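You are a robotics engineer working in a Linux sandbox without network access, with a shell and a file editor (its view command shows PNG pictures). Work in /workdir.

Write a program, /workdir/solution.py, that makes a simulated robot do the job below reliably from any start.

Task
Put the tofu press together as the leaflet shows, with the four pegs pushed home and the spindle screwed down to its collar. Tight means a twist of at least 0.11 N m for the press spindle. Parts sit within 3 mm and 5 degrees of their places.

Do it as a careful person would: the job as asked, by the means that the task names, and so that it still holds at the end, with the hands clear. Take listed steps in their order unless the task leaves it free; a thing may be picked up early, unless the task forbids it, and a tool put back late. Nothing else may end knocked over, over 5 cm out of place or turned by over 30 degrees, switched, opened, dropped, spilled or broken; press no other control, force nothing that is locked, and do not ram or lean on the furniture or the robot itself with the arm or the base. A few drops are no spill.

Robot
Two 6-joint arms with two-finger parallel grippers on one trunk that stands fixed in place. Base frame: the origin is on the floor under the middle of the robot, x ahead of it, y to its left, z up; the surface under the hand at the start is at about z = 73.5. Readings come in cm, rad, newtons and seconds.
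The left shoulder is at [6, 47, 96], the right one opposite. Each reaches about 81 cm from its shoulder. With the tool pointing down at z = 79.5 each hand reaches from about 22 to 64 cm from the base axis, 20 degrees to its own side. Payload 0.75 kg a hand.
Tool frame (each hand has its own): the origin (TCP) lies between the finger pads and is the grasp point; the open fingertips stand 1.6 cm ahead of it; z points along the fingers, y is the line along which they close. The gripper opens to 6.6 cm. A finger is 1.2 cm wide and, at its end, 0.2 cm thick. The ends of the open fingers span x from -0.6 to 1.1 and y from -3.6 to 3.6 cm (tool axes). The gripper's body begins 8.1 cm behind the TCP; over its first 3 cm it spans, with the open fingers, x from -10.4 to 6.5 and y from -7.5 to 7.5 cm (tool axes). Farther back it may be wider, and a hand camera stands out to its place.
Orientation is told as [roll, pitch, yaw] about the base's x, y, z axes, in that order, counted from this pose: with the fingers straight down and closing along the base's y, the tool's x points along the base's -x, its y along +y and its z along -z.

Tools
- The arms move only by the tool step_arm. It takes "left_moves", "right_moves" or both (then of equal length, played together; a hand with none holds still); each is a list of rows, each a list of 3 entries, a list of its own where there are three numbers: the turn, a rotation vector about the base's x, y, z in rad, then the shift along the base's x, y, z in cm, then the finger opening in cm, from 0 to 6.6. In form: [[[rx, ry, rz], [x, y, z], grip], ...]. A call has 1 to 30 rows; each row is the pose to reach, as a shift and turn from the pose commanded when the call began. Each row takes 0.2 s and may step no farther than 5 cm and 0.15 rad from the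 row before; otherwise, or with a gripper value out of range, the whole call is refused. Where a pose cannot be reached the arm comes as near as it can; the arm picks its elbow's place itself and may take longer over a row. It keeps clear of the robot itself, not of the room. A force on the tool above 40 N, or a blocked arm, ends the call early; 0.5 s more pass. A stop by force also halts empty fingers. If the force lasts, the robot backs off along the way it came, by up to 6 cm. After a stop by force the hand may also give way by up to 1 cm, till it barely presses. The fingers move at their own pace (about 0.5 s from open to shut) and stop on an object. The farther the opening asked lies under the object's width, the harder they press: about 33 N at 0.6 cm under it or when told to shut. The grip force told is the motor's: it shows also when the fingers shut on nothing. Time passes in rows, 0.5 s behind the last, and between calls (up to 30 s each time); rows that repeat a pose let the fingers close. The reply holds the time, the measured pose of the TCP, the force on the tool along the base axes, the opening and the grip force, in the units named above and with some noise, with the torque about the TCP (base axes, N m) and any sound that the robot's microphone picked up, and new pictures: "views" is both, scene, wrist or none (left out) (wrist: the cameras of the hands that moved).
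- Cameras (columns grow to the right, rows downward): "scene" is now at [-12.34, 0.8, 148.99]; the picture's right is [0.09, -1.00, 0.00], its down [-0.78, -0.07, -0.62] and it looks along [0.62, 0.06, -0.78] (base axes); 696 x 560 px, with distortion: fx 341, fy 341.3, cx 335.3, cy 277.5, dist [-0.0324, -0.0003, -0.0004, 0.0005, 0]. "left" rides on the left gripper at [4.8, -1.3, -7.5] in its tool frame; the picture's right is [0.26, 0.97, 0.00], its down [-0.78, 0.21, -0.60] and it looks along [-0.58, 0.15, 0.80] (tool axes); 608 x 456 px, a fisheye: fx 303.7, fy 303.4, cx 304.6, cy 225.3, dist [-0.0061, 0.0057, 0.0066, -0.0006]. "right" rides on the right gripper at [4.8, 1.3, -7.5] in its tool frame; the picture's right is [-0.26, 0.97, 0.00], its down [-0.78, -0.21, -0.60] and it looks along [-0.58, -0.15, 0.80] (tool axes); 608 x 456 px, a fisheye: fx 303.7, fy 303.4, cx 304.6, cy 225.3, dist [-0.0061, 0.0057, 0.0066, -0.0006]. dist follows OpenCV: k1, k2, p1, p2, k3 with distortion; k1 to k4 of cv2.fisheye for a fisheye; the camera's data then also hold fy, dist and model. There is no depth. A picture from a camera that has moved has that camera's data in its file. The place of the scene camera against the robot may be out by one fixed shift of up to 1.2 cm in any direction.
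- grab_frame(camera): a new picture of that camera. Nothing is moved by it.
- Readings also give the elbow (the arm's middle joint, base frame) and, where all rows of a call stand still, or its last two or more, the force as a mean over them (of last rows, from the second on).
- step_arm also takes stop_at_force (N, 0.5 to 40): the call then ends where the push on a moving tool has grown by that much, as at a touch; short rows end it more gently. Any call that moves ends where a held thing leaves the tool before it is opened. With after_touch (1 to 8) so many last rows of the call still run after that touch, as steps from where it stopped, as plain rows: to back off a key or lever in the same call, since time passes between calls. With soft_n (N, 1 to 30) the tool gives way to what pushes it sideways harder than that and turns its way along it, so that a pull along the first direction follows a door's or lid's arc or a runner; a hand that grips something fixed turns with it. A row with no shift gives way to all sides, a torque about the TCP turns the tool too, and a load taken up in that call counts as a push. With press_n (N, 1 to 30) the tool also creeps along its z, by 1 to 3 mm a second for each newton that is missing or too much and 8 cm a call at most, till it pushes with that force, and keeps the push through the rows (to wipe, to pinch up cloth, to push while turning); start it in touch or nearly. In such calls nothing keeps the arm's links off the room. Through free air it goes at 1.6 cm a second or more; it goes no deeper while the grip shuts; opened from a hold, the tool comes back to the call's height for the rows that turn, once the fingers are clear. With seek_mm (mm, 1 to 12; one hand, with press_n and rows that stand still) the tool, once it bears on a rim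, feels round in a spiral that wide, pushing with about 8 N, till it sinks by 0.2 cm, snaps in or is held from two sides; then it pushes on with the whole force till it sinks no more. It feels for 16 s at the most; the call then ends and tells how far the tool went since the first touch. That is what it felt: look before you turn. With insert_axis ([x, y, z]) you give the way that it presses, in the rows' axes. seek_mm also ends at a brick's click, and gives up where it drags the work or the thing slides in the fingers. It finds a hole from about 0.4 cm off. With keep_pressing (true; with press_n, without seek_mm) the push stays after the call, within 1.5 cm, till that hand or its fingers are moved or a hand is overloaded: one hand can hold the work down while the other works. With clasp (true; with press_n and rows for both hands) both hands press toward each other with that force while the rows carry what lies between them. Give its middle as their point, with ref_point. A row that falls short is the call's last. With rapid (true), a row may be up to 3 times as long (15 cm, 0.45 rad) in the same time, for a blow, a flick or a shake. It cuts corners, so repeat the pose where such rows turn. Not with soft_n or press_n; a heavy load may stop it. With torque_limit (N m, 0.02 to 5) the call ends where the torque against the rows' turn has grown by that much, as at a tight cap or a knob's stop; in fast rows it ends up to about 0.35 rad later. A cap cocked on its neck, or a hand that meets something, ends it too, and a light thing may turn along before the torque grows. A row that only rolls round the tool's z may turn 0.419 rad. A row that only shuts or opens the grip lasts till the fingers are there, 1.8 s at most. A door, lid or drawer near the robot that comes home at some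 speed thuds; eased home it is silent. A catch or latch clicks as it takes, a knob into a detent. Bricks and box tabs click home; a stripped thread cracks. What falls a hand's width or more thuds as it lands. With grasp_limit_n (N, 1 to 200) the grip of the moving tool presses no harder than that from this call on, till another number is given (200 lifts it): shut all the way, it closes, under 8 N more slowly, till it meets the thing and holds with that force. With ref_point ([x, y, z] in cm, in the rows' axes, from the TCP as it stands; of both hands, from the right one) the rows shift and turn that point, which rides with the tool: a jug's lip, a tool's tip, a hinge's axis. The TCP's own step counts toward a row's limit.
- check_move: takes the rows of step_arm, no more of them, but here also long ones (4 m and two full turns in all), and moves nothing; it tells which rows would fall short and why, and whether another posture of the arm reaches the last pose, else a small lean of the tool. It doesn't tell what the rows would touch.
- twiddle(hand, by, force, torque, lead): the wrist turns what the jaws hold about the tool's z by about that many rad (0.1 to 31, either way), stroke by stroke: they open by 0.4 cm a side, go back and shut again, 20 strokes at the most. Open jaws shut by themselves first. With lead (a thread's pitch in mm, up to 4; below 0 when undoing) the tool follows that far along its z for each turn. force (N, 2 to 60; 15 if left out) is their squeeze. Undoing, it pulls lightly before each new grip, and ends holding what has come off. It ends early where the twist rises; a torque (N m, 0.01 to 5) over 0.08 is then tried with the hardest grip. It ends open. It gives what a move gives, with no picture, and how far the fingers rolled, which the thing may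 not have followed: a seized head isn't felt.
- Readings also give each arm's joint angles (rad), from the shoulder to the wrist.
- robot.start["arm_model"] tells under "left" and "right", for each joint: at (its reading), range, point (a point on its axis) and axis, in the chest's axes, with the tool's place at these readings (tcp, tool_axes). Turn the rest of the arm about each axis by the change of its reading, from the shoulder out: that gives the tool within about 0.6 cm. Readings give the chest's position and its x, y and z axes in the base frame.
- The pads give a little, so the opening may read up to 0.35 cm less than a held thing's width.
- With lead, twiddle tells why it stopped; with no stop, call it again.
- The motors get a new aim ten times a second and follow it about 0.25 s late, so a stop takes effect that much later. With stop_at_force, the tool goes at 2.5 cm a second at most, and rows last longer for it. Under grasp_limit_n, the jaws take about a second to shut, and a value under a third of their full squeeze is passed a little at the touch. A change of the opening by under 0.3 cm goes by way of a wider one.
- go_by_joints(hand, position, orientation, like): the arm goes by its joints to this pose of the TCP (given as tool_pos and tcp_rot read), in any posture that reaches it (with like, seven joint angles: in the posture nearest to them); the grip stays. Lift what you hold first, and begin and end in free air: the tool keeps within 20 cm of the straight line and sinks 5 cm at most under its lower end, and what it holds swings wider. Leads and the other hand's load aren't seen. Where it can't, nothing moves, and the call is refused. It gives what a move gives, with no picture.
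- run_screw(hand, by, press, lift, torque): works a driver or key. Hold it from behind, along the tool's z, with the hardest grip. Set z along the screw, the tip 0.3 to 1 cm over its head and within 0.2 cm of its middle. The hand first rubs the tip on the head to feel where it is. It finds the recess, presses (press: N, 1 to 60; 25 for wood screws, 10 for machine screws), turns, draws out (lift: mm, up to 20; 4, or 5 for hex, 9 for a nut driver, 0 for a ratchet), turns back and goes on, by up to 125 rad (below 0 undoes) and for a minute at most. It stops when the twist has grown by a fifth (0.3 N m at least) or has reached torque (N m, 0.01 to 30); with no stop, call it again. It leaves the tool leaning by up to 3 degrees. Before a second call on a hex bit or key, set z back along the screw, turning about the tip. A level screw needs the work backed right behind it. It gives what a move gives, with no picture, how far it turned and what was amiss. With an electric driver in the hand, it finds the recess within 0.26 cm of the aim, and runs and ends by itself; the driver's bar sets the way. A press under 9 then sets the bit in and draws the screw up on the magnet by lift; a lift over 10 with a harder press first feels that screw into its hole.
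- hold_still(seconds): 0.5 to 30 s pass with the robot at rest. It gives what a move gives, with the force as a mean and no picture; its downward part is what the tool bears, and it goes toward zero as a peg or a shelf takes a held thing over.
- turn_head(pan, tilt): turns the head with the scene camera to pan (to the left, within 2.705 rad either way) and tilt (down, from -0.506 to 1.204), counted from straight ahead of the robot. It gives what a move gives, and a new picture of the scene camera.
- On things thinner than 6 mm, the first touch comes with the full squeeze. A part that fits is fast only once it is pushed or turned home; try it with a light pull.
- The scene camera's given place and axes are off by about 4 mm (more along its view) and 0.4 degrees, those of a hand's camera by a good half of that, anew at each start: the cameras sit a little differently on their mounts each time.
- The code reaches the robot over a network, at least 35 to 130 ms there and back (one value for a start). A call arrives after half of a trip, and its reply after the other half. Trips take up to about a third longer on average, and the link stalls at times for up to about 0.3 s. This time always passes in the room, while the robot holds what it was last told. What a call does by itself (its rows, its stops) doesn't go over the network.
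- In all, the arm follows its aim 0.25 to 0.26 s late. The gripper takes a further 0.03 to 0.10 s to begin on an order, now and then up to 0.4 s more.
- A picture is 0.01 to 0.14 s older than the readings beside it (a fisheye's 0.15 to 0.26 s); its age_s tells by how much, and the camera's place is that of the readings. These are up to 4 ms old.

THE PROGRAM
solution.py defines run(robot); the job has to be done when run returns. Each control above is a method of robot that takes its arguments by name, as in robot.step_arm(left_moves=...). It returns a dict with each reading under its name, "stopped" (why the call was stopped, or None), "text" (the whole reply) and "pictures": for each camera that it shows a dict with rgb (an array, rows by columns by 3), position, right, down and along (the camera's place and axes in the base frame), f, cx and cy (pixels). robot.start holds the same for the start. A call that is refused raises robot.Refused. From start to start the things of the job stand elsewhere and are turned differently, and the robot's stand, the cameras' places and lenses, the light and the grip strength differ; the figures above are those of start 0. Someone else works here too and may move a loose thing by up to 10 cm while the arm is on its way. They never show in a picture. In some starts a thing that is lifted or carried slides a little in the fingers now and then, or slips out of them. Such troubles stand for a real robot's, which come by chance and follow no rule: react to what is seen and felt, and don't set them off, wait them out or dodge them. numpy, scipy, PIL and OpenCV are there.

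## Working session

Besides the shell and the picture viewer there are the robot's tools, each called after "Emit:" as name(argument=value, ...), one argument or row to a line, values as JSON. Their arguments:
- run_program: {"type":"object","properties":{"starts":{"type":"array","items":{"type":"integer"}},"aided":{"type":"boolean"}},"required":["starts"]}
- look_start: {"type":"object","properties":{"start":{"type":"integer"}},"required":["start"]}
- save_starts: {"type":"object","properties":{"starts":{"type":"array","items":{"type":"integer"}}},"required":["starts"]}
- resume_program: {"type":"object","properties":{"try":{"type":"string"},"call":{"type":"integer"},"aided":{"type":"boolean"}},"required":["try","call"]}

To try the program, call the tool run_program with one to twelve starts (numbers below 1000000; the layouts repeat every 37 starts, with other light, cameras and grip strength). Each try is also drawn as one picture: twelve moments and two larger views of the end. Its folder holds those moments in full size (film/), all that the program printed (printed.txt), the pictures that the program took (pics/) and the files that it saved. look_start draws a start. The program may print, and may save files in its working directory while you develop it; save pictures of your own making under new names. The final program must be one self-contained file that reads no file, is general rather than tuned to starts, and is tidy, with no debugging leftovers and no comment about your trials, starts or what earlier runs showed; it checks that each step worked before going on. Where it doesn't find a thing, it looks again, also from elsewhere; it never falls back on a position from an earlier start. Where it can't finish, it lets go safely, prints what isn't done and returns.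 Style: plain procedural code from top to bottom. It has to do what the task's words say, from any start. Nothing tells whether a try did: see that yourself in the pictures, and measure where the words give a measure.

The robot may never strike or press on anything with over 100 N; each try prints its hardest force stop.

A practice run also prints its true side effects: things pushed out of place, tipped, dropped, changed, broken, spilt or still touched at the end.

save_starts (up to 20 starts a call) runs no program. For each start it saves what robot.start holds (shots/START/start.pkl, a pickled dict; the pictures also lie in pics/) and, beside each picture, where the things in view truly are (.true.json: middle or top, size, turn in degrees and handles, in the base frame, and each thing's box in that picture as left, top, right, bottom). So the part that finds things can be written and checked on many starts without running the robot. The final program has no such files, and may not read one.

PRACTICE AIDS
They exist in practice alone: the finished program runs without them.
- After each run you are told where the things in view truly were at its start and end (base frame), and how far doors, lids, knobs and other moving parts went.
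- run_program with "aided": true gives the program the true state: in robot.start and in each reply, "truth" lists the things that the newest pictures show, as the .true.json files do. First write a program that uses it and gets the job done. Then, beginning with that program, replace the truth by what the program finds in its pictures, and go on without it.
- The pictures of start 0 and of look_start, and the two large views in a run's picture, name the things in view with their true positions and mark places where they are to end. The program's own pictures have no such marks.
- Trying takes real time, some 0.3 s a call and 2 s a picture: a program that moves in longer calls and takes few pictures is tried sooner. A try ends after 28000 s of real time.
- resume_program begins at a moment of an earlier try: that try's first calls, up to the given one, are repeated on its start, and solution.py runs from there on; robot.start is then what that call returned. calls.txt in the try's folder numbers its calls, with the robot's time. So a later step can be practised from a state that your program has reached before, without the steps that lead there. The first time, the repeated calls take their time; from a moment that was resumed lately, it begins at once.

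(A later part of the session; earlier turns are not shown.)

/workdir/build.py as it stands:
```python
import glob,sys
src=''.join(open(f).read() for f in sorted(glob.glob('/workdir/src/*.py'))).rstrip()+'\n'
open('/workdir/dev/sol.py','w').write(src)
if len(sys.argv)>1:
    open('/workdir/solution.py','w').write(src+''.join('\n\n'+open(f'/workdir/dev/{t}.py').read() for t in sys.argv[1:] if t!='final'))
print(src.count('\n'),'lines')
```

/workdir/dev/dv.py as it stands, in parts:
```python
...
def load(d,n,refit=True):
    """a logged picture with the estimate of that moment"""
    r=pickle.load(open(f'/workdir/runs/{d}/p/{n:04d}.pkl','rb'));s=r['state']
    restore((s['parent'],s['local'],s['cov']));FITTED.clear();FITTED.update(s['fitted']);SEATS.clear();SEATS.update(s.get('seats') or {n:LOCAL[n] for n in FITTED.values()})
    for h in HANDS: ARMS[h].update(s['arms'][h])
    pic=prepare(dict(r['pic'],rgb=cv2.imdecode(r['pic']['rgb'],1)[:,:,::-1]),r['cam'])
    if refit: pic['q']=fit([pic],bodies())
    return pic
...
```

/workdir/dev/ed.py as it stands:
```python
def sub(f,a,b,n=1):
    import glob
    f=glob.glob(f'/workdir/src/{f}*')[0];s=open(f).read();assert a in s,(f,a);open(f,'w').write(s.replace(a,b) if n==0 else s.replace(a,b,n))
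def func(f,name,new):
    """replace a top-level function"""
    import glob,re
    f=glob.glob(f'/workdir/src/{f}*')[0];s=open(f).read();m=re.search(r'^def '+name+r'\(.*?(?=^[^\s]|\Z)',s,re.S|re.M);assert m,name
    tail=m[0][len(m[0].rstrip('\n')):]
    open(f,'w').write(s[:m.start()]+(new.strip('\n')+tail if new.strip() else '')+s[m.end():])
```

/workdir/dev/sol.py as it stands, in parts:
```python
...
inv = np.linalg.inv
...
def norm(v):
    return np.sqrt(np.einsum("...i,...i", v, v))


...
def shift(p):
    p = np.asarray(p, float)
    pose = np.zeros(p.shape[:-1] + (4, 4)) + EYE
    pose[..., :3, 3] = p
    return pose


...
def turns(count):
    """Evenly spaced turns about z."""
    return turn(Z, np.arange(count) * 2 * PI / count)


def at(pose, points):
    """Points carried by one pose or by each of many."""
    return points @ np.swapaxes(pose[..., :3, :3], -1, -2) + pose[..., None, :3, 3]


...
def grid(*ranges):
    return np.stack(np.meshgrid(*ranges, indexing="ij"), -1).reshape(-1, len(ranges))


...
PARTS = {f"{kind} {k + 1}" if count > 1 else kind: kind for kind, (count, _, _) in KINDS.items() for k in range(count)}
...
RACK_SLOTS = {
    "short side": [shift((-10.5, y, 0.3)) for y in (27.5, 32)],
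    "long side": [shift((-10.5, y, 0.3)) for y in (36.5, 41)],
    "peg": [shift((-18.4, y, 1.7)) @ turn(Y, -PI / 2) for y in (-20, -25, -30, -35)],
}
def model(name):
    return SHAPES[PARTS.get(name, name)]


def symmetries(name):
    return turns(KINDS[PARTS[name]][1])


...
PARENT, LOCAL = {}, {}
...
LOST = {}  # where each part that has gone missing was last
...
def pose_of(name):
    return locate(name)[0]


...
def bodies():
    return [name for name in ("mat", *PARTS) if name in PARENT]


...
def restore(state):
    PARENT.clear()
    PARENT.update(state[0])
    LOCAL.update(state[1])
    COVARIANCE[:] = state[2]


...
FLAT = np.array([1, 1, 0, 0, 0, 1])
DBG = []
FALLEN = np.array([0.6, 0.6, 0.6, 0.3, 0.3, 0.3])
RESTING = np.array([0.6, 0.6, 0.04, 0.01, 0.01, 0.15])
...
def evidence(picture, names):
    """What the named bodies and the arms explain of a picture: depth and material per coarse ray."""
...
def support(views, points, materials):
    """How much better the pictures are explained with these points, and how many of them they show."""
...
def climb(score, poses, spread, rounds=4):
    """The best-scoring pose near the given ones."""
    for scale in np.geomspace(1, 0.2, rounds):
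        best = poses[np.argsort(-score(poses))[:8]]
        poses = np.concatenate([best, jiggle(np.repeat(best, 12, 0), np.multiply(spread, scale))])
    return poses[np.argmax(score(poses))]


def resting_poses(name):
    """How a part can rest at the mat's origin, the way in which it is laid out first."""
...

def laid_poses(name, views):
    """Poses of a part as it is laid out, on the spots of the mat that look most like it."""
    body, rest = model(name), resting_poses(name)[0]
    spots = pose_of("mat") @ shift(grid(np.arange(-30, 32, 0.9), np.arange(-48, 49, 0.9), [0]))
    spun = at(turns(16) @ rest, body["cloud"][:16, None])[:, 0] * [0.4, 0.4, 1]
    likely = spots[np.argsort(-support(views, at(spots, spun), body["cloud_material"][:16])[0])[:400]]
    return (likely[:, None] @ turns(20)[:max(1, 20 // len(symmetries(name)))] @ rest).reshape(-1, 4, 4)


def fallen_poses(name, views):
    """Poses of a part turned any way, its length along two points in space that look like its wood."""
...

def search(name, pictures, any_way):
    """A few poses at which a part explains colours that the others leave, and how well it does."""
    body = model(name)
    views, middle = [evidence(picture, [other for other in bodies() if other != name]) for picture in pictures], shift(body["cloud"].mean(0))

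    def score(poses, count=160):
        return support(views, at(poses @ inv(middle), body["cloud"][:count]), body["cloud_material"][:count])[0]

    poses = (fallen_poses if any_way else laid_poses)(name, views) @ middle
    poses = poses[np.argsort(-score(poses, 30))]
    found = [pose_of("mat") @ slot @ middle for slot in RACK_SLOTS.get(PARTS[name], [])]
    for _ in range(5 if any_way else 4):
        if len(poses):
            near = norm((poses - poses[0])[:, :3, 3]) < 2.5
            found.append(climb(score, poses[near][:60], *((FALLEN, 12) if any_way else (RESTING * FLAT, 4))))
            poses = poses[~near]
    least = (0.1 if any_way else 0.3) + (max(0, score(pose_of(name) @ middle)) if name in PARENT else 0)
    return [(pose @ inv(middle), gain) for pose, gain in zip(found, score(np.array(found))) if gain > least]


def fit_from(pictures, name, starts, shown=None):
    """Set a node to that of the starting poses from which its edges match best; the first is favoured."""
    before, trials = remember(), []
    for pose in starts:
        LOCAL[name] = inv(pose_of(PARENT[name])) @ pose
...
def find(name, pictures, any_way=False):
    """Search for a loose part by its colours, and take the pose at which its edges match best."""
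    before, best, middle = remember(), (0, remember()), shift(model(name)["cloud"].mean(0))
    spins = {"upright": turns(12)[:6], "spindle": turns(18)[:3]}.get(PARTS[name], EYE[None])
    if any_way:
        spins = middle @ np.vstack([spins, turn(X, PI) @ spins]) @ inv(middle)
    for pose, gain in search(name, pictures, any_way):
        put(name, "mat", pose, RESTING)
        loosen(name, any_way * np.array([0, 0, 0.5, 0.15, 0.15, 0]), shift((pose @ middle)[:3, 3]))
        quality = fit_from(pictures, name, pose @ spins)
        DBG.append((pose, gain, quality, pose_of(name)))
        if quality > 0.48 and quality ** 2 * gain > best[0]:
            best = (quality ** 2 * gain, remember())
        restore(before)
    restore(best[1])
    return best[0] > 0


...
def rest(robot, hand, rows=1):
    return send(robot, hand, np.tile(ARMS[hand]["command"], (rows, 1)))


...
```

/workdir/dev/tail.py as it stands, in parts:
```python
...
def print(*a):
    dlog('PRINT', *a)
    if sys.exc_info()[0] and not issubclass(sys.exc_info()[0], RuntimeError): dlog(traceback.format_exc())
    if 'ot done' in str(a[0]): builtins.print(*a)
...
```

```bash
cd /workdir/dev; cat dr2.py; cat dv.py; cat sv3.py; cat stub.py; cat ed.py
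```

```text
"""cache drop cases: pictures with refitted cameras"""
from dr import *
C=cases()
for i,c in enumerate(C):
    ps=[];T={}
    for n in c['pics']:
        p=pin(load(c['d'],n));ps.append({k:v for k,v in p.items() if k!='linear'})
        for t in pickle.load(open(f"/workdir/runs/{c['d']}/p/{n:04d}.pkl",'rb'))['truth'] or []:
            if t['name'] in KIND: T[t['name'],tuple(t['centre'])]=t
    # keep the five standard views and the two that were aimed at this part's spot
    def aim(p): l=at(inv(camera_pose(p)),np.r_[c['spot'][:2],76][None])[0];return -l[2]/norm(l)
    ps=ps[:5]+sorted(ps[5:],key=aim)[:2]
    c.update(pictures=ps,state=remember(),T=list(T.values()));pickle.dump(c,open(f'/tmp/drop{i}.pkl','wb'))
    print(i,c['name'],c['true'] and c['true']['centre'],' '.join('%.2f'%p['q']['mat'][1] for p in ps))
import os
os.environ['OPENBLAS_NUM_THREADS']='1'
import pickle,json,time,sys
import sol
from sol import *
np.set_printoptions(precision=3,suppress=True,linewidth=170)
KIND={'press bed':'bed','long mould side':'long side','short mould side':'short side','drain slat':'slat','press upright':'upright','locking peg':'peg','press lid':'lid','round pressure block':'block','press beam':'beam'}
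def tpose(t):
    k=KIND[t['name']]; T=shift(t['centre'])@turn(Z,np.radians(t['yaw']))
    if k=='peg': return k,T@turn(X,PI/2)@shift((0,0,-3.4))
    return k,T@shift((0,0,-t['size'][2]/2))
def truth(s):
    T={}
    for c in ['scene','left','right']:
        for t in json.load(open(f'/workdir/shots/{s%37}/pics/000_{c}.true.json'))['things']: T[(t['name'],tuple(t['centre']))]=t
    out={}
    for t in T.values():
        k,P=tpose(t); out[next(n for n in PARTS if PARTS[n]==k and n not in out)]=P
    o=np.mean([T[:2,3] for k,T in out.items() if 'long' in k],0)-[46,41.25]
    return {'mat':shift((56.5+o[0],2.5+o[1],74.7)),**out}
def draw(pic,names=None,k=2,gam=.75,balls=False):
    im=cv2.resize((255*(pic['rgb'][:,:,::-1]/255)**gam).astype(np.uint8),None,fx=k,fy=k,interpolation=cv2.INTER_CUBIC)
    e=expected_edges(pic,names or bodies())
    if balls:
        b=pic['balls']
        for c in b[b[:,2]>0]:
            a=unit(np.cross(c[:3],[1,.1,0]));d=unit(np.cross(c[:3],a));t=np.linspace(0,6.28,20)[:,None]
            cv2.polylines(im,[((project(pic,c[:3]+c[3]*(a*np.cos(t)+d*np.sin(t)))+.5)*k).astype(np.int32)],True,(255,120,0))
    for u,c in zip(e['pixels'],e['lone']):
        cv2.circle(im,tuple(np.round(((u+.5)*k-.5)*16).astype(int).tolist()),8,(0,255,0) if c else (0,255,255),-1,cv2.LINE_AA,4)
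    return im
def tile(ims,n,f='/workdir/dev/a.png'):
    H=max(i.shape[0] for i in ims);W=max(i.shape[1] for i in ims)
    ims=[cv2.copyMakeBorder(i,0,H-i.shape[0],0,W-i.shape[1],0) for i in ims]; ims+=[ims[0]*0]*(-len(ims)%n)
    cv2.imwrite(f,np.vstack([np.hstack(ims[i:i+n]) for i in range(0,len(ims),n)]))
def load(d,n,refit=True):
    """a logged picture with the estimate of that moment"""
    r=pickle.load(open(f'/workdir/runs/{d}/p/{n:04d}.pkl','rb'));s=r['state']
    restore((s['parent'],s['local'],s['cov']));FITTED.clear();FITTED.update(s['fitted']);SEATS.clear();SEATS.update(s.get('seats') or {n:LOCAL[n] for n in FITTED.values()})
    for h in HANDS: ARMS[h].update(s['arms'][h])
    pic=prepare(dict(r['pic'],rgb=cv2.imdecode(r['pic']['rgb'],1)[:,:,::-1]),r['cam'])
    if refit: pic['q']=fit([pic],bodies())
    return pic
def pics(d): return sorted(int(f[:4]) for f in os.listdir(f'/workdir/runs/{d}/p'))
def wire(im,pic,name,k=2,first=1):
    b=model(name);V=inv(camera_pose(pic))@pose_of(name)
    for f,hf,rd in list(zip(b['frames'],b['half'],b['round']))[first:]:
        P=at(V@f,solid_edges(hf,rd)[0]);P=P[P[:,2]>1]
        for u in project(pic,P): cv2.circle(im,tuple(np.round(((u+.5)*k-.5)*16).astype(int).tolist()),8,(0,0,255),-1,cv2.LINE_AA,4)
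    return im
def crop(im,pic,p,w,h,k=2):
    u=(project(pic,at(inv(camera_pose(pic)),np.array(p,float)[None]))[0]*k).astype(int);x,y=max(0,u[0]-w//2),max(0,u[1]-h//2);return im[y:y+h,x:x+w]
def state(d,n=None):
    import glob
    f=f'/workdir/runs/{d}/end.pkl' if n is None else max((f for f in glob.glob(f'/workdir/runs/{d}/ck_*.pkl') if int(f.split('_')[-1][:-4])<=n),key=lambda f:int(f.split('_')[-1][:-4]))
    s=pickle.load(open(f,'rb'));restore((s['parent'],s['local'],s['cov']));FITTED.clear();FITTED.update(s['fitted']);SEATS.clear();SEATS.update(s.get('seats') or {n:LOCAL[n] for n in FITTED.values()})
    for h in HANDS: ARMS[h].update(s['arms'][h])
from sv2 import *
SP={}
for d in runs(sys.argv[1]):
    P=survey_pics(d);t=time.time()
    for aw in (False,True):
        for n in unknown_parts(): find_in_rack(n,P) or find(n,P,aw)
    fit(P,bodies())
    sp,txt=report(d);print(txt,f'{time.time()-t:.0f}s',flush=True)
    if sp is not None: SP[int(d.split('start')[-1])%37]=sp
pickle.dump(SP,open(f'sp_{sys.argv[2]}.pkl','wb'))
"""kinematic stub with perfect perception: tests planning only"""
from dv import *
import sys
class Robot:
    Refused=ZeroDivisionError
    def __init__(s,st):
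        s.start=st;s.T={h:tool_pose(h,read_joints(st,h)+lead(h,read_joints(st,h))) for h in HANDS};s.q={h:read_joints(st,h) for h in HANDS};s.w={h:6.6 for h in HANDS};s.t=0;s.n=0;s.obj={h:0 for h in HANDS}
    def reply(s):
        r=dict(stopped=None,text='',t=s.t)
        for h in HANDS:
            T=tool_pose(h,s.q[h]);r[h+'_tool_pos']=T[:3,3];r[h+'_tcp_rot']=Rotation.from_matrix((T@turn(Y,PI))[:3,:3]).as_euler('xyz');r[h+'_grip_width']=s.w[h];r[h+'_ft_torque']=[0,0,0];r[h+'_force']=[0,0,0]
        return r
    def step_arm(s,**k):
        for h in HANDS:
            rows=k.get(h+'_moves')
            if not rows: continue
            assert len(rows)<=30;T0=s.T[h]
            for a,b,g in rows:
                T=shift(T0[:3,3]+b);T[:3,:3]=Rotation.from_rotvec(a).as_matrix()@T0[:3,:3];d=to_step(inv(s.T[h])@T);assert norm(d[:3])<5 and norm(d[3:])<.15,d
                s.T[h]=T;c=joints_for(h,T);l=lead(h,c);B=lead(h,c,1)-l;c=c-l;s.q[h]=np.clip(s.q[h],c-B,c+B);s.w[h]=g if g>0 else s.obj[h]
            n=len(rows)
        s.t+=.2*n+.6;s.n+=1
        return dict(s.reply(),stopped='twist' if 'torque_limit' in k and misfit('spindle',JOBS['spindle'])[0]<.05 else None)
LOG=[];J=[JOBS['spindle']]
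def look(robot,cameras=HANDS,*a,**k): robot.t+=.9;robot.pics+=len(cameras);return [],{n:(99,.9) for n in bodies()}
sol.look=look
g0=sol.grip
def grip(robot,hand,name,grasp,width,*a):
    robot.obj[hand]=width;g0(robot,hand,name,grasp,width,*a);LOG.append(hand[0].upper()+'%d'%np.degrees(np.arccos(min(1,-pose_of(hand)[2,2]))))
sol.grip=grip
b0=sol.back_off
def back_off(robot,hand,name,*a):
    if PARENT[name]=='bed':
        q=posture(hand);LOG.append('>%d'%np.degrees(np.arccos(min(1,-pose_of(hand)[2,2])))+('!%.1f'%strain(q) if strain(q)>1 else ''))
    b0(robot,hand,name,*a)
    if PARENT[name]=='bed': LOCAL[name]=LOCAL[name]@shift((0,0,J[0]['floor']-misfit(name,J[0])[0]))
sol.back_off=back_off
s0=sol.slide
def slide(robot,name,hand,grasp,width,steps):
    robot.obj[hand]=width;LOG.append(f'[slide {name} {hand[0]} {((pose_of(name)@steps[-1]-pose_of(name))[:2,3]).round(0)} {to_step(steps[-1])[5]:.1f}]');s0(robot,name,hand,grasp,width,steps)
sol.slide=slide
p0=sol.put_down
def put_down(robot,name): p0(robot,name);LOCAL[name]=shift(.3*UP)@LOCAL[name];LOG.append(f'[down {name} {pose_of(name)[:2,3].round()}]')
sol.put_down=put_down
rf0=sol.reach_for
def reach_for(robot,hand,name,grasp,width):
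    robot.obj[hand]=0 if name!='bed' else width;rf0(robot,hand,name,grasp,width);q=posture(hand)
    if strain(q)>1: LOG.append('(!%.1f e%.2f)'%(strain(q),q[2]))
sol.reach_for=reach_for
sol.survey=lambda robot,*a:[travel(robot,h,parking(h)) for h in HANDS]
SP=pickle.load(open('/workdir/dev/spindles.pkl','rb')) if os.path.exists('/workdir/dev/spindles.pkl') else {}
def setup(s):
    st=pickle.load(open(f'/workdir/shots/{s}/start.pkl','rb'));r=Robot(st);r.pics=0;tr=truth(s)
    begin_estimate(st);begin_arms();FITTED.clear()
    for n,T in tr.items(): put(n,None if n=='mat' else 'mat',T,JOLT)
    rng=np.random.default_rng(s)
    if s in SP: put('spindle','mat',SP[s],JOLT)
    for j in JOBS.values(): j['tries']=0
    for n in PARTS:
        while n not in PARENT:
            p=at(tr['mat'],rng.uniform((-22,-42,0),(10,-8,0))[None])
            if all(body_distance(m,at(inv(pose_of(m)),p+(0,0,2.5)))[0]>(2.4 if m=='mat' else 4) for m in bodies()): put(n,'mat',shift(p[0])@turn(Z,rng.uniform(0,6)),JOLT)
    for h in HANDS: follow(r,h,[parking(h)])
    return r
if __name__=='__main__':
  for s in map(int,sys.argv[1:]):
    r=setup(s);t=time.time();LOG.clear()
    carry_on(r,draw_bed_near,dict(label='room'))
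    for n in PARTS:
        if n!='bed' and PARTS[n] not in RACK_SLOTS: carry_on(r,fetch_early,dict(label=n,tries=0))
    for j in JOBS.values():
        LOG.append(' '+j['kind'][:3]+':');J[0]=j
        carry_on(r,draw_bed_near,j)
        if not carry_on(r,fit_part,j): LOG.append('FAIL');break
    else:
        try: h,g,sw=plan_stroke();LOG.append(' turn:%s%d/%d'%(h[0],np.degrees(np.arccos(-g[2,2])),round(np.degrees(sw))))
        except RuntimeError as e: LOG.append(' turn:FAIL')
        LOG.append(' poke:')
        for l,j in JOBS.items():
            if j['kind']=='peg':
                try: h,g=plan_poke(FITTED[l],j);LOG.append('%s%d'%(h[0],np.degrees(np.arccos(-g[2,2]))))
                except RuntimeError: LOG.append('FAIL')
    print(s,f'cpu{time.time()-t:.0f} t{r.t:.0f} p{r.pics}',''.join(LOG),flush=True)
  import resource;print('rss MB',resource.getrusage(resource.RUSAGE_SELF).ru_maxrss/1000)
def sub(f,a,b,n=1):
    import glob
    f=glob.glob(f'/workdir/src/{f}*')[0];s=open(f).read();assert a in s,(f,a);open(f,'w').write(s.replace(a,b) if n==0 else s.replace(a,b,n))
def func(f,name,new):
    """replace a top-level function"""
    import glob,re
    f=glob.glob(f'/workdir/src/{f}*')[0];s=open(f).read();m=re.search(r'^def '+name+r'\(.*?(?=^[^\s]|\Z)',s,re.S|re.M);assert m,name
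    tail=m[0][len(m[0].rstrip('\n')):]
    open(f,'w').write(s[:m.start()]+(new.strip('\n')+tail if new.strip() else '')+s[m.end():])
```

```bash
cd /workdir; python build.py; cd dev; cat > de.py <<'E'
"""evaluate dropped-part search"""
from dv import *
cv2.setNumThreads(1)
def case(i):
    c=pickle.load(open(f'/tmp/drop{i}.pkl','rb'))
    load(c['d'],c['pics'][-1],False)
    restore(c['state'])
    for p in c['pictures']:
        p['linear']=cv2.GaussianBlur((p["rgb"].astype(np.float32) / 255) ** 2.2, (0, 0), 0.6)
    LOST.clear();LOST[c['name']]=np.array(c['spot']);PARENT.pop(c['name'],None)
    return c
def bbc(name,pose):
    P=at(pose,model(name)['points']);return (P.min(0)+P.max(0))/2
def occ(name,pose):
    P=model(name)['points'];return at(pose,((P.min(0)+P.max(0))/2)[None])[0]
def err(c,pose):
    if not c['true']: return -1
    t=np.array(c['true']['centre']);return min(norm(bbc(c['name'],pose)-t),norm(occ(c['name'],pose)-t))
if __name__=='__main__':
    for i in map(int,sys.argv[1:]):
        c=case(i);n=c['name'];t=time.time();DBG.clear()
        ok=find(n,c['pictures'],True)
        print(i,n,c['true'] and np.array(c['true']['centre']),'FOUND %.2f'%err(c,pose_of(n)) if ok else 'none',f'{time.time()-t:.0f}s',' | '.join('%.1f g%.2f q%.2f %.1f'%(err(c,a),g,q,err(c,b)) for a,g,q,b in DBG),flush=True)
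E
(python de.py $(seq 0 2 43) > o1.txt 2>&1 &) ; python de.py $(seq 1 2 43) > o2.txt 2>&1; sleep 5; sort -n o1.txt o2.txt
```

```text
2361 lines
0 upright 1 [ 51.3 -15.6  76.5] FOUND 0.06 4s 0.6 g4.54 q0.74 0.1 | 0.5 g4.38 q0.72 0.1 | 0.7 g4.48 q0.74 0.0 | 2.1 g4.02 q0.73 0.0 | 1.6 g3.15 q0.50 0.5
1 peg 1 [ 35.4 -31.   76.9] FOUND 0.10 2s 0.1 g2.98 q0.69 0.1 | 3.3 g2.20 q0.48 3.5 | 0.1 g2.81 q0.69 0.1 | 20.5 g0.45 q0.24 20.4 | 23.8 g0.51 q0.25 23.8
2 long side 1 [45.9 43.5 78. ] FOUND 0.29 2s 0.2 g2.63 q0.70 0.3 | 0.5 g2.74 q0.32 0.7 | 0.2 g2.73 q0.71 0.3 | 0.4 g2.74 q0.33 0.7 | 1.2 g2.75 q0.35 1.2 | 0.6 g2.73 q0.29 0.6
3 lid [33.7  2.5 77.3] FOUND 0.10 2s 0.1 g4.32 q0.78 0.1 | 0.2 g4.31 q0.77 0.1 | 0.7 g3.41 q0.20 1.2 | 0.6 g3.40 q0.17 0.4 | 0.1 g4.31 q0.77 0.1
4 short side 1 [49.2 27.3 77.2] none 2s 4.2 g0.25 q0.28 4.2 | 0.9 g3.57 q0.15 0.8 | 1.0 g3.45 q0.13 0.9 | 0.9 g3.49 q0.18 0.9 | 0.4 g3.60 q0.47 0.3 | 0.7 g3.50 q0.17 0.5
5 block [ 62.1 -12.8  76.7] FOUND 0.11 2s 0.3 g3.81 q0.69 0.1 | 0.4 g3.84 q0.42 0.6 | 42.0 g1.81 q0.35 42.1 | 0.3 g3.72 q0.55 0.1 | 41.4 g1.49 q0.09 41.4
6 beam [49.  21.3 76.4] FOUND 0.21 2s 0.7 g3.95 q0.75 0.2 | 0.6 g4.01 q0.33 0.7 | 3.5 g3.52 q0.28 3.6 | 3.1 g3.53 q0.35 2.8 | 2.1 g3.68 q0.47 2.0
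7 peg 3 [36.3 -5.7 75.4] none 2s 38.0 g3.27 q0.31 37.6 | 37.5 g3.21 q0.30 37.5 | 37.9 g3.23 q0.32 37.8 | 35.3 g3.19 q0.19 36.6 | 27.4 g2.82 q0.32 27.7
8 spindle None FOUND -1.00 3s -1.0 g3.74 q0.29 -1.0 | -1.0 g3.79 q0.33 -1.0 | -1.0 g3.37 q0.24 -1.0 | -1.0 g3.34 q0.29 -1.0 | -1.0 g3.12 q0.58 -1.0
9 slat 2 [ 50.5 -23.3  75.5] FOUND 0.05 2s 0.4 g4.44 q0.81 0.0 | 46.6 g3.69 q0.48 46.8 | 0.4 g4.47 q0.80 0.0 | 0.4 g4.41 q0.80 0.0 | 0.3 g4.40 q0.81 0.0
10 upright 1 [ 69.  -19.5  75.7] FOUND 0.32 4s 1.0 g4.93 q0.82 0.3 | 1.0 g4.92 q0.82 0.3 | 2.5 g4.19 q0.48 1.4 | 1.0 g4.91 q0.82 0.3 | 2.7 g4.14 q0.45 3.1
11 peg 1 [ 34.7 -33.9  76.3] FOUND 0.58 2s 0.5 g1.62 q0.72 0.6 | 4.3 g1.19 q0.72 4.9 | 4.3 g0.99 q0.43 4.3 | 9.0 g0.43 q0.51 9.1 | 76.7 g0.36 q0.40 76.6
12 slat 1 [ 49.8 -18.7  75.5] FOUND 0.54 2s 0.7 g5.09 q0.83 0.5 | 0.6 g5.08 q0.85 0.5 | 0.7 g5.14 q0.83 0.5 | 0.6 g5.10 q0.77 0.5 | 0.6 g5.11 q0.83 0.5
13 long side 1 [46.  43.5 78. ] FOUND 0.54 2s 0.5 g2.18 q0.68 0.5 | 0.9 g2.31 q0.22 1.1 | 2.0 g2.23 q0.22 2.5 | 0.5 g2.26 q0.37 0.7 | 1.6 g2.23 q0.30 1.1 | 3.8 g1.88 q0.27 3.9
14 upright 2 [ 17.6 -32.5   1.1] FOUND 86.27 3s 98.1 g0.12 q0.50 97.7 | 87.0 g0.20 q0.47 87.1 | 86.4 g0.20 q0.51 86.3 | 85.7 g0.19 q0.52 86.1 | 84.0 g0.15 q0.47 83.9
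15 lid [32.3  0.3 77.3] FOUND 0.61 2s 0.5 g4.66 q0.80 0.6 | 0.7 g4.63 q0.81 0.6 | 0.8 g4.50 q0.31 1.1 | 0.7 g4.65 q0.81 0.6 | 0.5 g4.63 q0.81 0.6
16 short side 1 [46.1 34.5 78. ] FOUND 0.49 2s 0.6 g1.37 q0.80 0.5 | 2.0 g1.78 q0.71 0.5 | 3.4 g1.69 q0.37 2.7 | 4.5 g1.37 q0.32 4.4 | 2.2 g1.73 q0.50 1.0 | 2.3 g1.52 q0.40 1.8
17 block [ 37.3 -37.8  76.7] none 1s 0.6 g4.75 q0.36 0.8 | 0.8 g4.69 q0.35 0.4
18 beam [45.9 22.7 75.8] none 2s 0.9 g2.47 q0.44 0.6 | 3.9 g2.27 q0.32 3.6 | 1.3 g2.57 q0.37 1.0 | 2.8 g2.34 q0.34 2.7 | 8.4 g1.58 q0.25 8.5
19 peg 3 [17.2 -5.9  5.2] FOUND 88.42 2s 93.9 g0.48 q0.40 94.1 | 88.5 g0.38 q0.55 88.4 | 70.3 g0.19 q0.34 70.6 | 88.3 g0.22 q0.36 88.7 | 89.4 g0.21 q0.27 89.6
20 spindle [68.8 -8.9 76.3] FOUND 0.52 3s 0.5 g3.30 q0.68 0.5 | 3.8 g2.72 q0.43 3.7 | 0.4 g3.28 q0.66 0.5 | 0.5 g3.29 q0.66 0.5 | 0.5 g3.30 q0.66 0.5
21 upright 1 [-29.5 -48.9   1.1] none 4s 111.1 g0.34 q0.44 110.8 | 107.6 g0.35 q0.45 108.3 | 108.1 g0.35 q0.44 107.4 | 105.0 g0.30 q0.46 104.8 | 108.7 g0.35 q0.44 108.3
22 peg 1 [ 35.1 -14.8  76.4] FOUND 0.54 2s 0.6 g2.17 q0.71 0.5 | 40.3 g1.04 q0.62 40.5 | 0.4 g2.12 q0.71 0.5 | 41.3 g1.02 q0.58 41.4 | 58.0 g0.22 q0.31 58.0
23 slat 1 [ 40.4 -15.1  76.5] FOUND 0.90 2s 1.2 g4.40 q0.77 0.9 | 1.0 g4.42 q0.78 0.9 | 1.2 g4.38 q0.79 0.9 | 1.2 g4.42 q0.78 0.9 | 1.1 g4.37 q0.78 0.9
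24 long side 1 [48.5 49.1 74.8] none 2s 64.7 g1.48 q0.35 64.0 | 4.2 g1.09 q0.39 4.0 | 64.2 g1.46 q0.27 63.9 | 63.9 g1.44 q0.30 63.6 | 5.6 g1.06 q0.40 5.1
25 upright 2 [ 39.8 -31.   76.2] FOUND 0.75 4s 16.6 g1.68 q0.32 17.5 | 14.0 g1.04 q0.24 13.2 | 1.5 g1.81 q0.78 0.7 | 12.1 g1.03 q0.39 12.2 | 16.6 g1.68 q0.34 16.9
26 lid [35.4  1.2 78.3] FOUND 1.00 2s 1.1 g3.88 q0.80 1.0 | 0.9 g3.77 q0.80 1.0 | 1.1 g3.78 q0.80 1.0 | 1.1 g3.79 q0.80 1.0 | 1.2 g3.89 q0.80 1.0
27 short side 1 [46.  34.5 78. ] FOUND 1.61 2s 1.7 g3.76 q0.81 1.6 | 2.6 g3.99 q0.81 1.6 | 1.9 g3.97 q0.78 1.6 | 2.3 g4.01 q0.81 1.6 | 2.3 g4.01 q0.81 1.6 | 2.1 g4.03 q0.81 1.6
28 block [ 53.  -17.8  76.5] FOUND 0.84 2s 1.0 g5.04 q0.33 0.9 | 23.2 g2.83 q0.15 22.9 | 0.9 g5.11 q0.74 0.8 | 15.3 g0.48 q0.36 15.3
29 beam [60.9  7.1 75.8] FOUND 1.49 2s 1.7 g5.32 q0.85 1.5 | 3.7 g4.66 q0.41 3.8 | 1.7 g5.31 q0.85 1.5 | 1.5 g4.98 q0.43 1.9 | 4.9 g4.64 q0.54 4.5
30 peg 3 [ 32.4 -13.1  75.4] none 2s 14.2 g4.82 q0.18 13.9 | 14.3 g4.82 q0.14 13.8 | 14.1 g4.83 q0.16 16.5 | 14.0 g4.82 q0.16 16.0 | 17.6 g4.70 q0.14 16.3
31 spindle [ 65.4 -30.8  76.3] FOUND 1.28 3s 1.4 g4.83 q0.67 1.3 | 2.8 g4.03 q0.39 2.9 | 1.3 g4.81 q0.68 1.3 | 3.0 g4.03 q0.36 3.2 | 2.5 g4.13 q0.37 2.7
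32 slat 2 [ 65.5 -13.1  75.5] FOUND 1.42 2s 1.4 g3.82 q0.84 1.4 | 30.0 g3.79 q0.22 29.7 | 29.8 g3.78 q0.16 29.6 | 30.4 g3.78 q0.18 30.2 | 1.3 g3.78 q0.84 1.4
33 upright 1 [62.1 -9.9 76.5] FOUND 0.26 5s 0.7 g3.60 q0.75 0.3 | 4.3 g2.98 q0.37 3.5 | 3.1 g3.25 q0.40 2.6 | 4.9 g2.90 q0.28 4.4 | 3.8 g2.93 q0.33 3.7
34 peg 1 [ 35.5 -30.3  76.9] FOUND 0.17 2s 0.2 g2.48 q0.74 0.2 | 2.8 g1.95 q0.30 3.0 | 3.2 g1.79 q0.47 3.7 | 29.4 g0.55 q0.58 29.4 | 28.7 g0.56 q0.54 28.7
35 slat 1 [ 53.1 -13.8  77. ] FOUND 0.17 2s 0.4 g4.69 q0.77 0.2 | 0.3 g4.69 q0.77 0.2 | 0.3 g4.63 q0.75 0.2 | 0.8 g4.58 q0.69 0.2
36 long side 1 [54.1 47.7 75.5] FOUND 2.07 2s 61.2 g1.94 q0.25 61.1 | 61.5 g1.94 q0.25 61.4 | 2.8 g1.16 q0.39 1.9 | 61.5 g1.92 q0.23 61.5 | 2.6 g1.15 q0.52 2.1
37 upright 2 [ 24.7 -31.9   1.1] none 4s 82.8 g1.33 q0.41 83.2 | 82.7 g1.30 q0.38 83.6 | 84.0 g1.31 q0.37 84.1 | 82.2 g1.34 q0.29 81.9 | 82.1 g1.27 q0.32 81.6
38 lid [47.5  2.7 80.4] none 2s 22.2 g1.90 q0.32 21.9 | 17.3 g1.90 q0.32 17.6 | 22.8 g1.88 q0.29 22.6 | 23.6 g1.79 q0.34 24.0 | 16.9 g1.75 q0.30 16.4
39 short side 1 [49.4 27.3 77.2] FOUND 4.64 2s 4.4 g1.69 q0.49 4.6 | 41.4 g3.12 q0.32 41.4 | 41.0 g3.21 q0.31 40.9 | 1.3 g1.78 q0.31 1.1 | 1.3 g1.78 q0.26 1.4 | 6.2 g2.10 q0.26 6.5
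40 block [ 50.  -18.8  76.6] none 2s 5.0 g4.09 q0.32 4.2 | 6.3 g4.09 q0.21 6.1 | 5.1 g4.12 q0.26 4.4
41 beam [46.1 22.9 75.8] FOUND 1.40 2s 1.0 g2.44 q0.63 1.4 | 4.6 g2.16 q0.41 3.6 | 9.0 g1.55 q0.27 9.2 | 1.4 g2.21 q0.54 1.4 | 3.7 g2.03 q0.41 3.6
42 peg 3 [ 34.  -14.4  76.3] FOUND 0.21 2s 0.2 g3.11 q0.74 0.2 | 42.0 g2.68 q0.24 40.9 | 44.8 g2.51 q0.35 45.1 | 42.0 g2.69 q0.24 40.9 | 16.0 g2.64 q0.74 15.9
43 spindle [ 46.  -22.6  76.3] FOUND 0.30 3s 0.3 g2.42 q0.61 0.3 | 9.1 g1.59 q0.28 9.0 | 0.1 g2.38 q0.60 0.3 | 4.2 g1.86 q0.31 4.4 | 11.3 g1.55 q0.33 11.5
```

```bash
cd /workdir/dev; cat > e_tmp.py <<'E'
from ed import *
func('45','laid_poses','''
def laid_poses(name, views, rest):
    """Poses of a part resting in one way on the spots of the mat that look most like it."""
    body = model(name)
    spots = pose_of("mat") @ shift(grid(np.arange(-30, 32, 0.9), np.arange(-48, 49, 0.9), [0]))
    spun = at(turns(16) @ rest, body["cloud"][:16, None])[:, 0] * [0.4, 0.4, 1]
    likely = spots[np.argsort(-support(views, at(spots, spun), body["cloud_material"][:16])[0])[:400]]
    count = max(1, 20 // len(symmetries(name))) if abs(rest[Z, Z]) > 0.99 else 20
    return (likely[:, None] @ turns(20)[:count] @ rest).reshape(-1, 4, 4)
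''')
func('45','search','''
def search(name, pictures, any_way):
    """A few poses at which a part explains colours that the others leave, and how well it does."""
    body, middle = model(name), shift(model(name)["cloud"].mean(0))
    views = [evidence(picture, [other for other in bodies() if other != name]) for picture in pictures]

    def score(poses, count=160):
        return support(views, at(poses @ inv(middle), body["cloud"][:count]), body["cloud_material"][:count])[0]

    families = [(laid_poses(name, views, rest), RESTING * FLAT, 4) for rest in resting_poses(name)[:9 if any_way else 1]]
    if any_way:
        families.append((fallen_poses(name, views), FALLEN, 12))
    found = [pose_of("mat") @ slot @ middle for slot in RACK_SLOTS.get(PARTS[name], [])]
    for poses, spread, rounds in families:
        poses = (poses @ middle)[np.argsort(-score(poses @ middle, 30))]
        for _ in range(4):
            if len(poses):
                near = norm((poses - poses[0])[:, :3, 3]) < 2.5
                found.append(climb(score, poses[near][:60], spread, rounds))
                poses = poses[~near]
    gains = score(np.array(found))
    least = 0.3 + (max(0, score(pose_of(name) @ middle)) if name in PARENT else 0)
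    return [(found[k] @ inv(middle), gains[k]) for k in np.argsort(-gains)[:8] if gains[k] > least]
''')
sub('45','if quality > 0.48 and','if quality > (0.56 if any_way else 0.48) and')
E
python e_tmp.py; cd ..; python build.py; cd dev; (python de.py $(seq 0 2 43) > o1.txt 2>&1 &) ; python de.py $(seq 1 2 43) > o2.txt 2>&1; sleep 8; sort -n o1.txt o2.txt | cut -c1-230
```

```text
2366 lines
0 upright 1 [ 51.3 -15.6  76.5] FOUND 0.08 7s 0.4 g4.56 q0.76 0.1 | 0.7 g4.42 q0.74 0.0 | 0.4 g4.42 q0.73 0.1 | 0.9 g4.41 q0.73 0.1 | 1.1 g4.36 q0.73 0.1 | 0.4 g4.36 q0.72 0.1 | 0.6 g4.32 q0.73 0.1 | 0.9 g4.14 q0.72 0.1
1 peg 1 [ 35.4 -31.   76.9] FOUND 0.10 2s 0.1 g2.93 q0.70 0.1 | 3.4 g2.21 q0.48 3.5 | 1.9 g1.76 q0.33 2.2 | 24.9 g0.53 q0.27 24.8 | 24.9 g0.53 q0.30 26.5 | 24.9 g0.51 q0.26 24.7 | 20.4 g0.44 q0.31 20.3 | 20.2 g0.44 q0.28 20.1
2 long side 1 [45.9 43.5 78. ] FOUND 0.29 3s 1.0 g2.75 q0.39 1.0 | 1.0 g2.73 q0.23 0.9 | 1.0 g2.72 q0.32 1.1 | 0.8 g2.67 q0.71 0.3 | 0.2 g2.63 q0.70 0.3 | 0.4 g2.61 q0.71 0.3 | 0.7 g2.61 q0.69 0.3 | 1.1 g2.59 q0.60 0.3
3 lid [33.7  2.5 77.3] FOUND 0.10 3s 0.3 g4.32 q0.77 0.1 | 0.2 g4.29 q0.78 0.1 | 0.3 g4.26 q0.77 0.1 | 0.1 g4.25 q0.77 0.1 | 0.3 g4.14 q0.78 0.1 | 0.5 g4.06 q0.59 0.1 | 0.9 g3.84 q0.71 0.1 | 1.1 g3.81 q0.36 0.4
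4 short side 1 [49.2 27.3 77.2] none 3s 0.3 g3.62 q0.41 0.3 | 0.7 g3.58 q0.17 0.8 | 1.2 g3.52 q0.18 1.4 | 0.5 g3.49 q0.18 0.5 | 0.4 g3.49 q0.15 0.4 | 0.6 g3.45 q0.21 0.9 | 1.2 g3.43 q0.11 1.1 | 1.1 g3.42 q0.12 0.9
5 block [ 62.1 -12.8  76.7] FOUND 0.10 3s 0.6 g3.84 q0.38 0.3 | 0.3 g3.83 q0.39 0.5 | 0.4 g3.80 q0.42 0.2 | 0.1 g3.71 q0.68 0.1 | 0.2 g3.62 q0.40 0.4 | 0.1 g3.60 q0.41 0.1 | 0.5 g3.51 q0.45 0.6 | 0.3 g3.44 q0.44 0.6
6 beam [49.  21.3 76.4] none 3s 0.7 g4.04 q0.39 0.8 | 0.7 g4.00 q0.43 0.7 | 0.7 g3.99 q0.52 0.2 | 0.8 g3.89 q0.44 0.7 | 0.8 g3.84 q0.33 0.6 | 0.8 g3.82 q0.31 0.7 | 1.1 g3.78 q0.28 0.6 | 1.5 g3.68 q0.30 1.6
7 peg 3 [36.3 -5.7 75.4] none 2s 38.0 g3.28 q0.30 36.9 | 37.5 g3.24 q0.31 37.8 | 37.8 g3.24 q0.33 37.8 | 38.0 g3.22 q0.31 37.7 | 37.6 g3.22 q0.32 37.6 | 35.9 g3.03 q0.19 36.7 | 27.1 g2.81 q0.25 27.5 | 27.3 g2.79 q0.34 27.7
8 spindle None none 5s -1.0 g3.80 q0.35 -1.0 | -1.0 g3.77 q0.29 -1.0 | -1.0 g3.63 q0.32 -1.0 | -1.0 g3.57 q0.28 -1.0 | -1.0 g3.37 q0.27 -1.0 | -1.0 g3.29 q0.27 -1.0 | -1.0 g3.27 q0.23 -1.0 | -1.0 g3.21 q0.27 -1.0
9 slat 2 [ 50.5 -23.3  75.5] FOUND 0.05 3s 0.2 g4.47 q0.80 0.0 | 0.4 g4.43 q0.81 0.0 | 0.4 g4.43 q0.80 0.0 | 0.2 g4.36 q0.80 0.0 | 0.6 g4.08 q0.79 0.0 | 0.5 g3.73 q0.29 0.3 | 1.5 g3.73 q0.27 1.0 | 1.5 g3.70 q0.27 1.0
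10 upright 1 [ 69.  -19.5  75.7] FOUND 0.30 7s 0.6 g4.95 q0.84 0.3 | 0.2 g4.88 q0.84 0.3 | 1.0 g4.80 q0.82 0.3 | 1.2 g4.70 q0.82 0.3 | 1.0 g4.67 q0.82 0.3 | 0.8 g4.55 q0.82 0.3 | 1.5 g4.18 q0.83 0.3 | 1.4 g4.10 q0.82 0.3
11 peg 1 [ 34.7 -33.9  76.3] FOUND 0.57 2s 0.7 g1.65 q0.73 0.6 | 0.4 g1.57 q0.74 0.6 | 3.9 g1.16 q0.72 4.9 | 4.3 g1.02 q0.46 4.5 | 1.0 g0.74 q0.63 0.6 | 4.5 g0.67 q0.52 4.8
12 slat 1 [ 49.8 -18.7  75.5] FOUND 0.54 3s 0.7 g5.15 q0.83 0.5 | 0.8 g5.13 q0.83 0.5 | 0.5 g5.12 q0.83 0.5 | 0.6 g5.08 q0.83 0.5 | 0.8 g5.08 q0.85 0.5 | 0.4 g4.80 q0.83 0.5 | 1.0 g4.42 q0.82 0.5 | 1.7 g3.86 q0.23 1.0
13 long side 1 [46.  43.5 78. ] FOUND 0.53 3s 1.0 g2.32 q0.21 1.0 | 1.1 g2.32 q0.30 0.9 | 1.3 g2.29 q0.23 1.3 | 2.7 g2.22 q0.18 2.7 | 0.6 g2.20 q0.68 0.5 | 0.5 g2.18 q0.68 0.5 | 0.4 g2.12 q0.54 0.5 | 0.4 g2.09 q0.50 0.3
14 upright 2 [ 17.6 -32.5   1.1] none 2s 
15 lid [32.3  0.3 77.3] FOUND 0.61 3s 0.3 g4.67 q0.81 0.6 | 0.4 g4.64 q0.81 0.6 | 1.0 g4.59 q0.80 0.6 | 0.9 g4.52 q0.32 1.3 | 1.0 g4.45 q0.33 1.3 | 0.9 g4.43 q0.81 0.6 | 0.7 g4.33 q0.27 1.1 | 0.9 g4.22 q0.78 0.6
16 short side 1 [46.1 34.5 78. ] FOUND 0.48 3s 2.2 g1.77 q0.52 1.0 | 3.5 g1.74 q0.35 2.9 | 2.0 g1.62 q0.48 0.8 | 5.1 g1.40 q0.27 4.9 | 0.6 g1.37 q0.80 0.5 | 0.6 g1.32 q0.80 0.5 | 0.6 g1.24 q0.74 0.4 | 0.3 g1.21 q0.78 0.5
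17 block [ 37.3 -37.8  76.7] FOUND 0.56 3s 0.5 g4.67 q0.42 0.7 | 0.4 g4.66 q0.41 0.5 | 0.5 g4.60 q0.79 0.6 | 0.6 g4.55 q0.34 0.5 | 0.7 g4.54 q0.34 0.5 | 0.6 g4.46 q0.34 0.7 | 0.5 g4.46 q0.76 0.6 | 0.4 g4.44 q0.33 0.7
18 beam [45.9 22.7 75.8] FOUND 0.47 3s 1.1 g2.53 q0.50 0.7 | 1.3 g2.51 q0.51 0.6 | 1.5 g2.39 q0.36 1.6 | 4.4 g2.38 q0.35 4.1 | 2.4 g2.30 q0.44 2.3 | 4.4 g1.98 q0.25 3.8 | 0.5 g1.97 q0.83 0.5 | 6.1 g1.95 q0.36 6.2
19 peg 3 [17.2 -5.9  5.2] none 2s 94.0 g0.45 q0.42 94.3 | 88.8 g0.37 q0.55 88.8 | 91.7 g0.30 q0.43 91.4
20 spindle [68.8 -8.9 76.3] FOUND 0.52 4s 0.6 g3.34 q0.65 0.5 | 0.5 g3.30 q0.68 0.5 | 0.5 g3.22 q0.66 0.5 | 0.2 g3.20 q0.66 0.5 | 0.7 g3.00 q0.67 0.5 | 4.1 g2.69 q0.35 4.3 | 4.2 g2.35 q0.48 4.3 | 3.7 g2.06 q0.35 2.3
21 upright 1 [-29.5 -48.9   1.1] none 4s 108.6 g0.37 q0.45 108.3 | 108.5 g0.35 q0.45 108.3 | 107.8 g0.34 q0.43 107.3 | 111.8 g0.33 q0.41 111.2
22 peg 1 [ 35.1 -14.8  76.4] FOUND 0.53 2s 0.7 g2.08 q0.71 0.5 | 1.0 g1.42 q0.71 0.7 | 0.9 g1.42 q0.70 0.7 | 40.6 g1.16 q0.51 38.9 | 40.2 g0.99 q0.47 39.5 | 3.2 g0.60 q0.51 1.7 | 41.7 g0.42 q0.52 41.7 | 43.1 g0.37 q0.60 42.9
23 slat 1 [ 40.4 -15.1  76.5] FOUND 0.90 3s 1.1 g4.40 q0.78 0.9 | 1.0 g4.40 q0.78 0.9 | 1.1 g4.40 q0.78 0.9 | 1.1 g4.34 q0.78 0.9 | 1.0 g3.91 q0.33 0.8 | 1.1 g3.91 q0.33 0.7 | 1.0 g3.88 q0.36 0.6 | 0.9 g3.64 q0.34 0.5
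24 long side 1 [48.5 49.1 74.8] none 3s 61.9 g1.68 q0.31 61.7 | 64.8 g1.48 q0.30 65.0 | 4.2 g1.08 q0.41 3.6 | 61.3 g1.06 q0.27 61.3 | 4.9 g1.02 q0.41 4.2 | 60.7 g1.02 q0.26 60.8 | 61.1 g0.98 q0.19 61.5 | 61.1 g0.98 q0.19 61.4
25 upright 2 [ 39.8 -31.   76.2] FOUND 0.69 6s 0.7 g2.28 q0.80 0.7 | 0.8 g2.04 q0.78 0.7 | 0.8 g1.99 q0.77 0.7 | 2.3 g1.75 q0.71 0.7 | 16.7 g1.67 q0.32 16.8 | 16.7 g1.63 q0.30 16.5 | 1.1 g1.57 q0.78 0.7 | 1.0 g1.56 q0.77 0.7
26 lid [35.4  1.2 78.3] FOUND 1.00 3s 1.0 g3.89 q0.80 1.0 | 1.0 g3.79 q0.80 1.0 | 1.2 g3.78 q0.80 1.0 | 1.1 g3.78 q0.80 1.0 | 1.6 g3.76 q0.61 3.7 | 1.6 g3.74 q0.60 3.7 | 1.6 g3.71 q0.59 3.7 | 1.0 g3.35 q0.25 1.4
27 short side 1 [46.  34.5 78. ] FOUND 1.61 3s 2.2 g4.02 q0.81 1.6 | 2.1 g4.02 q0.81 1.6 | 1.9 g3.96 q0.64 1.6 | 2.1 g3.93 q0.79 1.6 | 1.7 g3.78 q0.81 1.6 | 1.7 g3.76 q0.81 1.6 | 2.1 g3.72 q0.81 1.6 | 1.9 g3.65 q0.79 1.6
28 block [ 53.  -17.8  76.5] FOUND 0.85 3s 1.0 g5.06 q0.74 0.8 | 0.7 g4.98 q0.41 0.8 | 1.0 g4.96 q0.33 0.9 | 0.9 g4.83 q0.36 1.0 | 1.0 g4.55 q0.37 0.7 | 23.7 g2.83 q0.10 23.7 | 26.7 g2.80 q0.29 26.6 | 25.4 g2.79 q0.21 25.5
29 beam [60.9  7.1 75.8] FOUND 1.49 3s 1.7 g5.31 q0.85 1.5 | 1.9 g5.27 q0.85 1.5 | 1.4 g5.19 q0.85 1.5 | 2.0 g5.18 q0.51 1.7 | 1.3 g5.11 q0.51 1.5 | 1.5 g5.00 q0.41 1.3 | 1.5 g4.99 q0.41 1.4 | 2.1 g4.97 q0.41 1.8
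30 peg 3 [ 32.4 -13.1  75.4] none 2s 14.0 g4.83 q0.18 13.9 | 14.3 g4.83 q0.14 13.8 | 14.1 g4.82 q0.16 13.6 | 14.5 g4.76 q0.13 16.6 | 16.1 g4.68 q0.17 15.7 | 15.1 g4.66 q0.14 15.1 | 17.3 g4.66 q0.14 17.3 | 15.5 g4.50 q0.15 15.9
31 spindle [ 65.4 -30.8  76.3] FOUND 1.27 4s 1.4 g4.83 q0.68 1.3 | 1.4 g4.81 q0.67 1.3 | 1.5 g4.68 q0.65 1.3 | 2.7 g4.15 q0.34 2.9 | 2.9 g4.13 q0.37 2.8 | 3.6 g3.09 q0.30 2.0 | 42.0 g3.00 q0.19 42.2 | 43.2 g2.88 q0.21 43.7
32 slat 2 [ 65.5 -13.1  75.5] FOUND 1.42 3s 1.4 g3.81 q0.82 1.4 | 30.0 g3.80 q0.22 29.6 | 29.5 g3.77 q0.17 29.4 | 30.4 g3.76 q0.19 30.0 | 1.5 g3.74 q0.82 1.4 | 29.8 g3.68 q0.27 29.3 | 30.4 g3.64 q0.23 30.2 | 29.6 g3.63 q0.17 29.4
33 upright 1 [62.1 -9.9 76.5] FOUND 0.25 6s 0.7 g3.62 q0.71 0.2 | 0.7 g3.56 q0.68 0.2 | 0.6 g3.33 q0.77 0.3 | 0.9 g3.27 q0.75 0.3 | 1.2 g3.19 q0.76 0.3 | 3.8 g3.12 q0.39 3.1 | 0.9 g3.03 q0.58 0.2 | 3.9 g2.98 q0.35 4.2
34 peg 1 [ 35.5 -30.3  76.9] FOUND 0.17 2s 0.1 g2.53 q0.74 0.2 | 2.9 g1.95 q0.28 3.1 | 28.8 g0.64 q0.50 28.9 | 28.7 g0.61 q0.54 28.7 | 34.6 g0.59 q0.47 34.6 | 29.1 g0.52 q0.58 29.1 | 31.7 g0.42 q0.50 31.7 | 38.6 g0.37 q0.49 38.7
35 slat 1 [ 53.1 -13.8  77. ] FOUND 0.17 3s 0.4 g4.69 q0.77 0.2 | 0.5 g4.63 q0.77 0.2 | 0.2 g4.61 q0.75 0.2 | 0.6 g4.57 q0.73 0.2 | 0.5 g3.88 q0.31 0.6 | 1.8 g3.53 q0.33 1.1 | 1.1 g3.50 q0.27 0.6 | 1.7 g3.48 q0.37 1.1
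36 long side 1 [54.1 47.7 75.5] none 3s 60.9 g1.90 q0.24 61.6 | 60.9 g1.89 q0.26 60.7 | 60.4 g1.87 q0.26 60.1 | 63.0 g1.71 q0.28 62.9 | 60.3 g1.06 q0.21 60.2 | 59.5 g0.95 q0.22 58.9 | 59.3 g0.95 q0.23 59.1 | 56.3 g0.90 q0.23 55.8
37 upright 2 [ 24.7 -31.9   1.1] none 6s 82.9 g1.40 q0.35 82.7 | 82.8 g1.36 q0.40 83.1 | 83.7 g1.30 q0.37 83.7 | 84.3 g1.29 q0.39 84.2 | 83.5 g1.12 q0.40 84.0 | 82.5 g1.07 q0.36 82.9 | 82.7 g1.04 q0.30 83.2 | 82.7 g1.02 q0.31 83.1
38 lid [47.5  2.7 80.4] none 3s 22.6 g1.91 q0.30 23.2 | 17.2 g1.86 q0.27 17.1 | 24.1 g1.84 q0.32 24.7 | 24.4 g1.82 q0.33 24.8 | 23.2 g1.56 q0.29 23.5 | 23.3 g1.55 q0.30 23.6 | 20.9 g1.35 q0.28 21.1 | 15.2 g1.26 q0.30 14.9
39 short side 1 [49.4 27.3 77.2] FOUND 4.71 3s 41.1 g3.19 q0.35 40.7 | 41.1 g3.14 q0.29 40.6 | 41.3 g3.12 q0.28 41.3 | 0.8 g1.80 q0.39 0.9 | 4.8 g1.77 q0.62 4.8 | 5.0 g1.77 q0.62 4.7 | 4.7 g1.74 q0.62 4.7 | 4.1 g1.70 q0.35 4.5
40 block [ 50.  -18.8  76.6] none 3s 4.8 g4.13 q0.29 4.6 | 5.5 g4.12 q0.21 5.2 | 5.1 g4.12 q0.23 4.7 | 6.6 g4.11 q0.20 7.0 | 6.5 g4.07 q0.23 6.7 | 6.4 g4.07 q0.20 6.2 | 6.1 g4.05 q0.28 5.8 | 7.0 g4.04 q0.19 7.2
41 beam [46.1 22.9 75.8] FOUND 1.30 3s 1.3 g2.32 q0.58 1.3 | 1.1 g2.31 q0.58 1.4 | 1.7 g2.27 q0.52 1.0 | 1.4 g2.22 q0.43 1.0 | 4.4 g2.10 q0.31 4.0 | 4.6 g1.81 q0.38 3.6 | 3.5 g1.72 q0.46 3.4 | 9.0 g1.66 q0.28 9.5
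42 peg 3 [ 34.  -14.4  76.3] FOUND 0.23 2s 0.2 g3.03 q0.73 0.2 | 42.4 g2.70 q0.30 42.2 | 42.4 g2.69 q0.25 41.0 | 41.9 g2.69 q0.24 40.9 | 40.9 g2.58 q0.28 40.9 | 40.4 g2.57 q0.28 40.1 | 42.9 g2.49 q0.34 42.6 | 39.7 g2.41 q0.31 39.7
43 spindle [ 46.  -22.6  76.3] FOUND 0.30 4s 0.2 g2.41 q0.62 0.3 | 0.3 g2.28 q0.63 0.3 | 3.9 g1.84 q0.29 4.0 | 4.6 g1.69 q0.33 5.0 | 9.0 g1.61 q0.28 11.3 | 9.4 g1.51 q0.27 11.9 | 11.6 g1.29 q0.34 11.5 | 11.6 g1.21 q0.32 11.1
```

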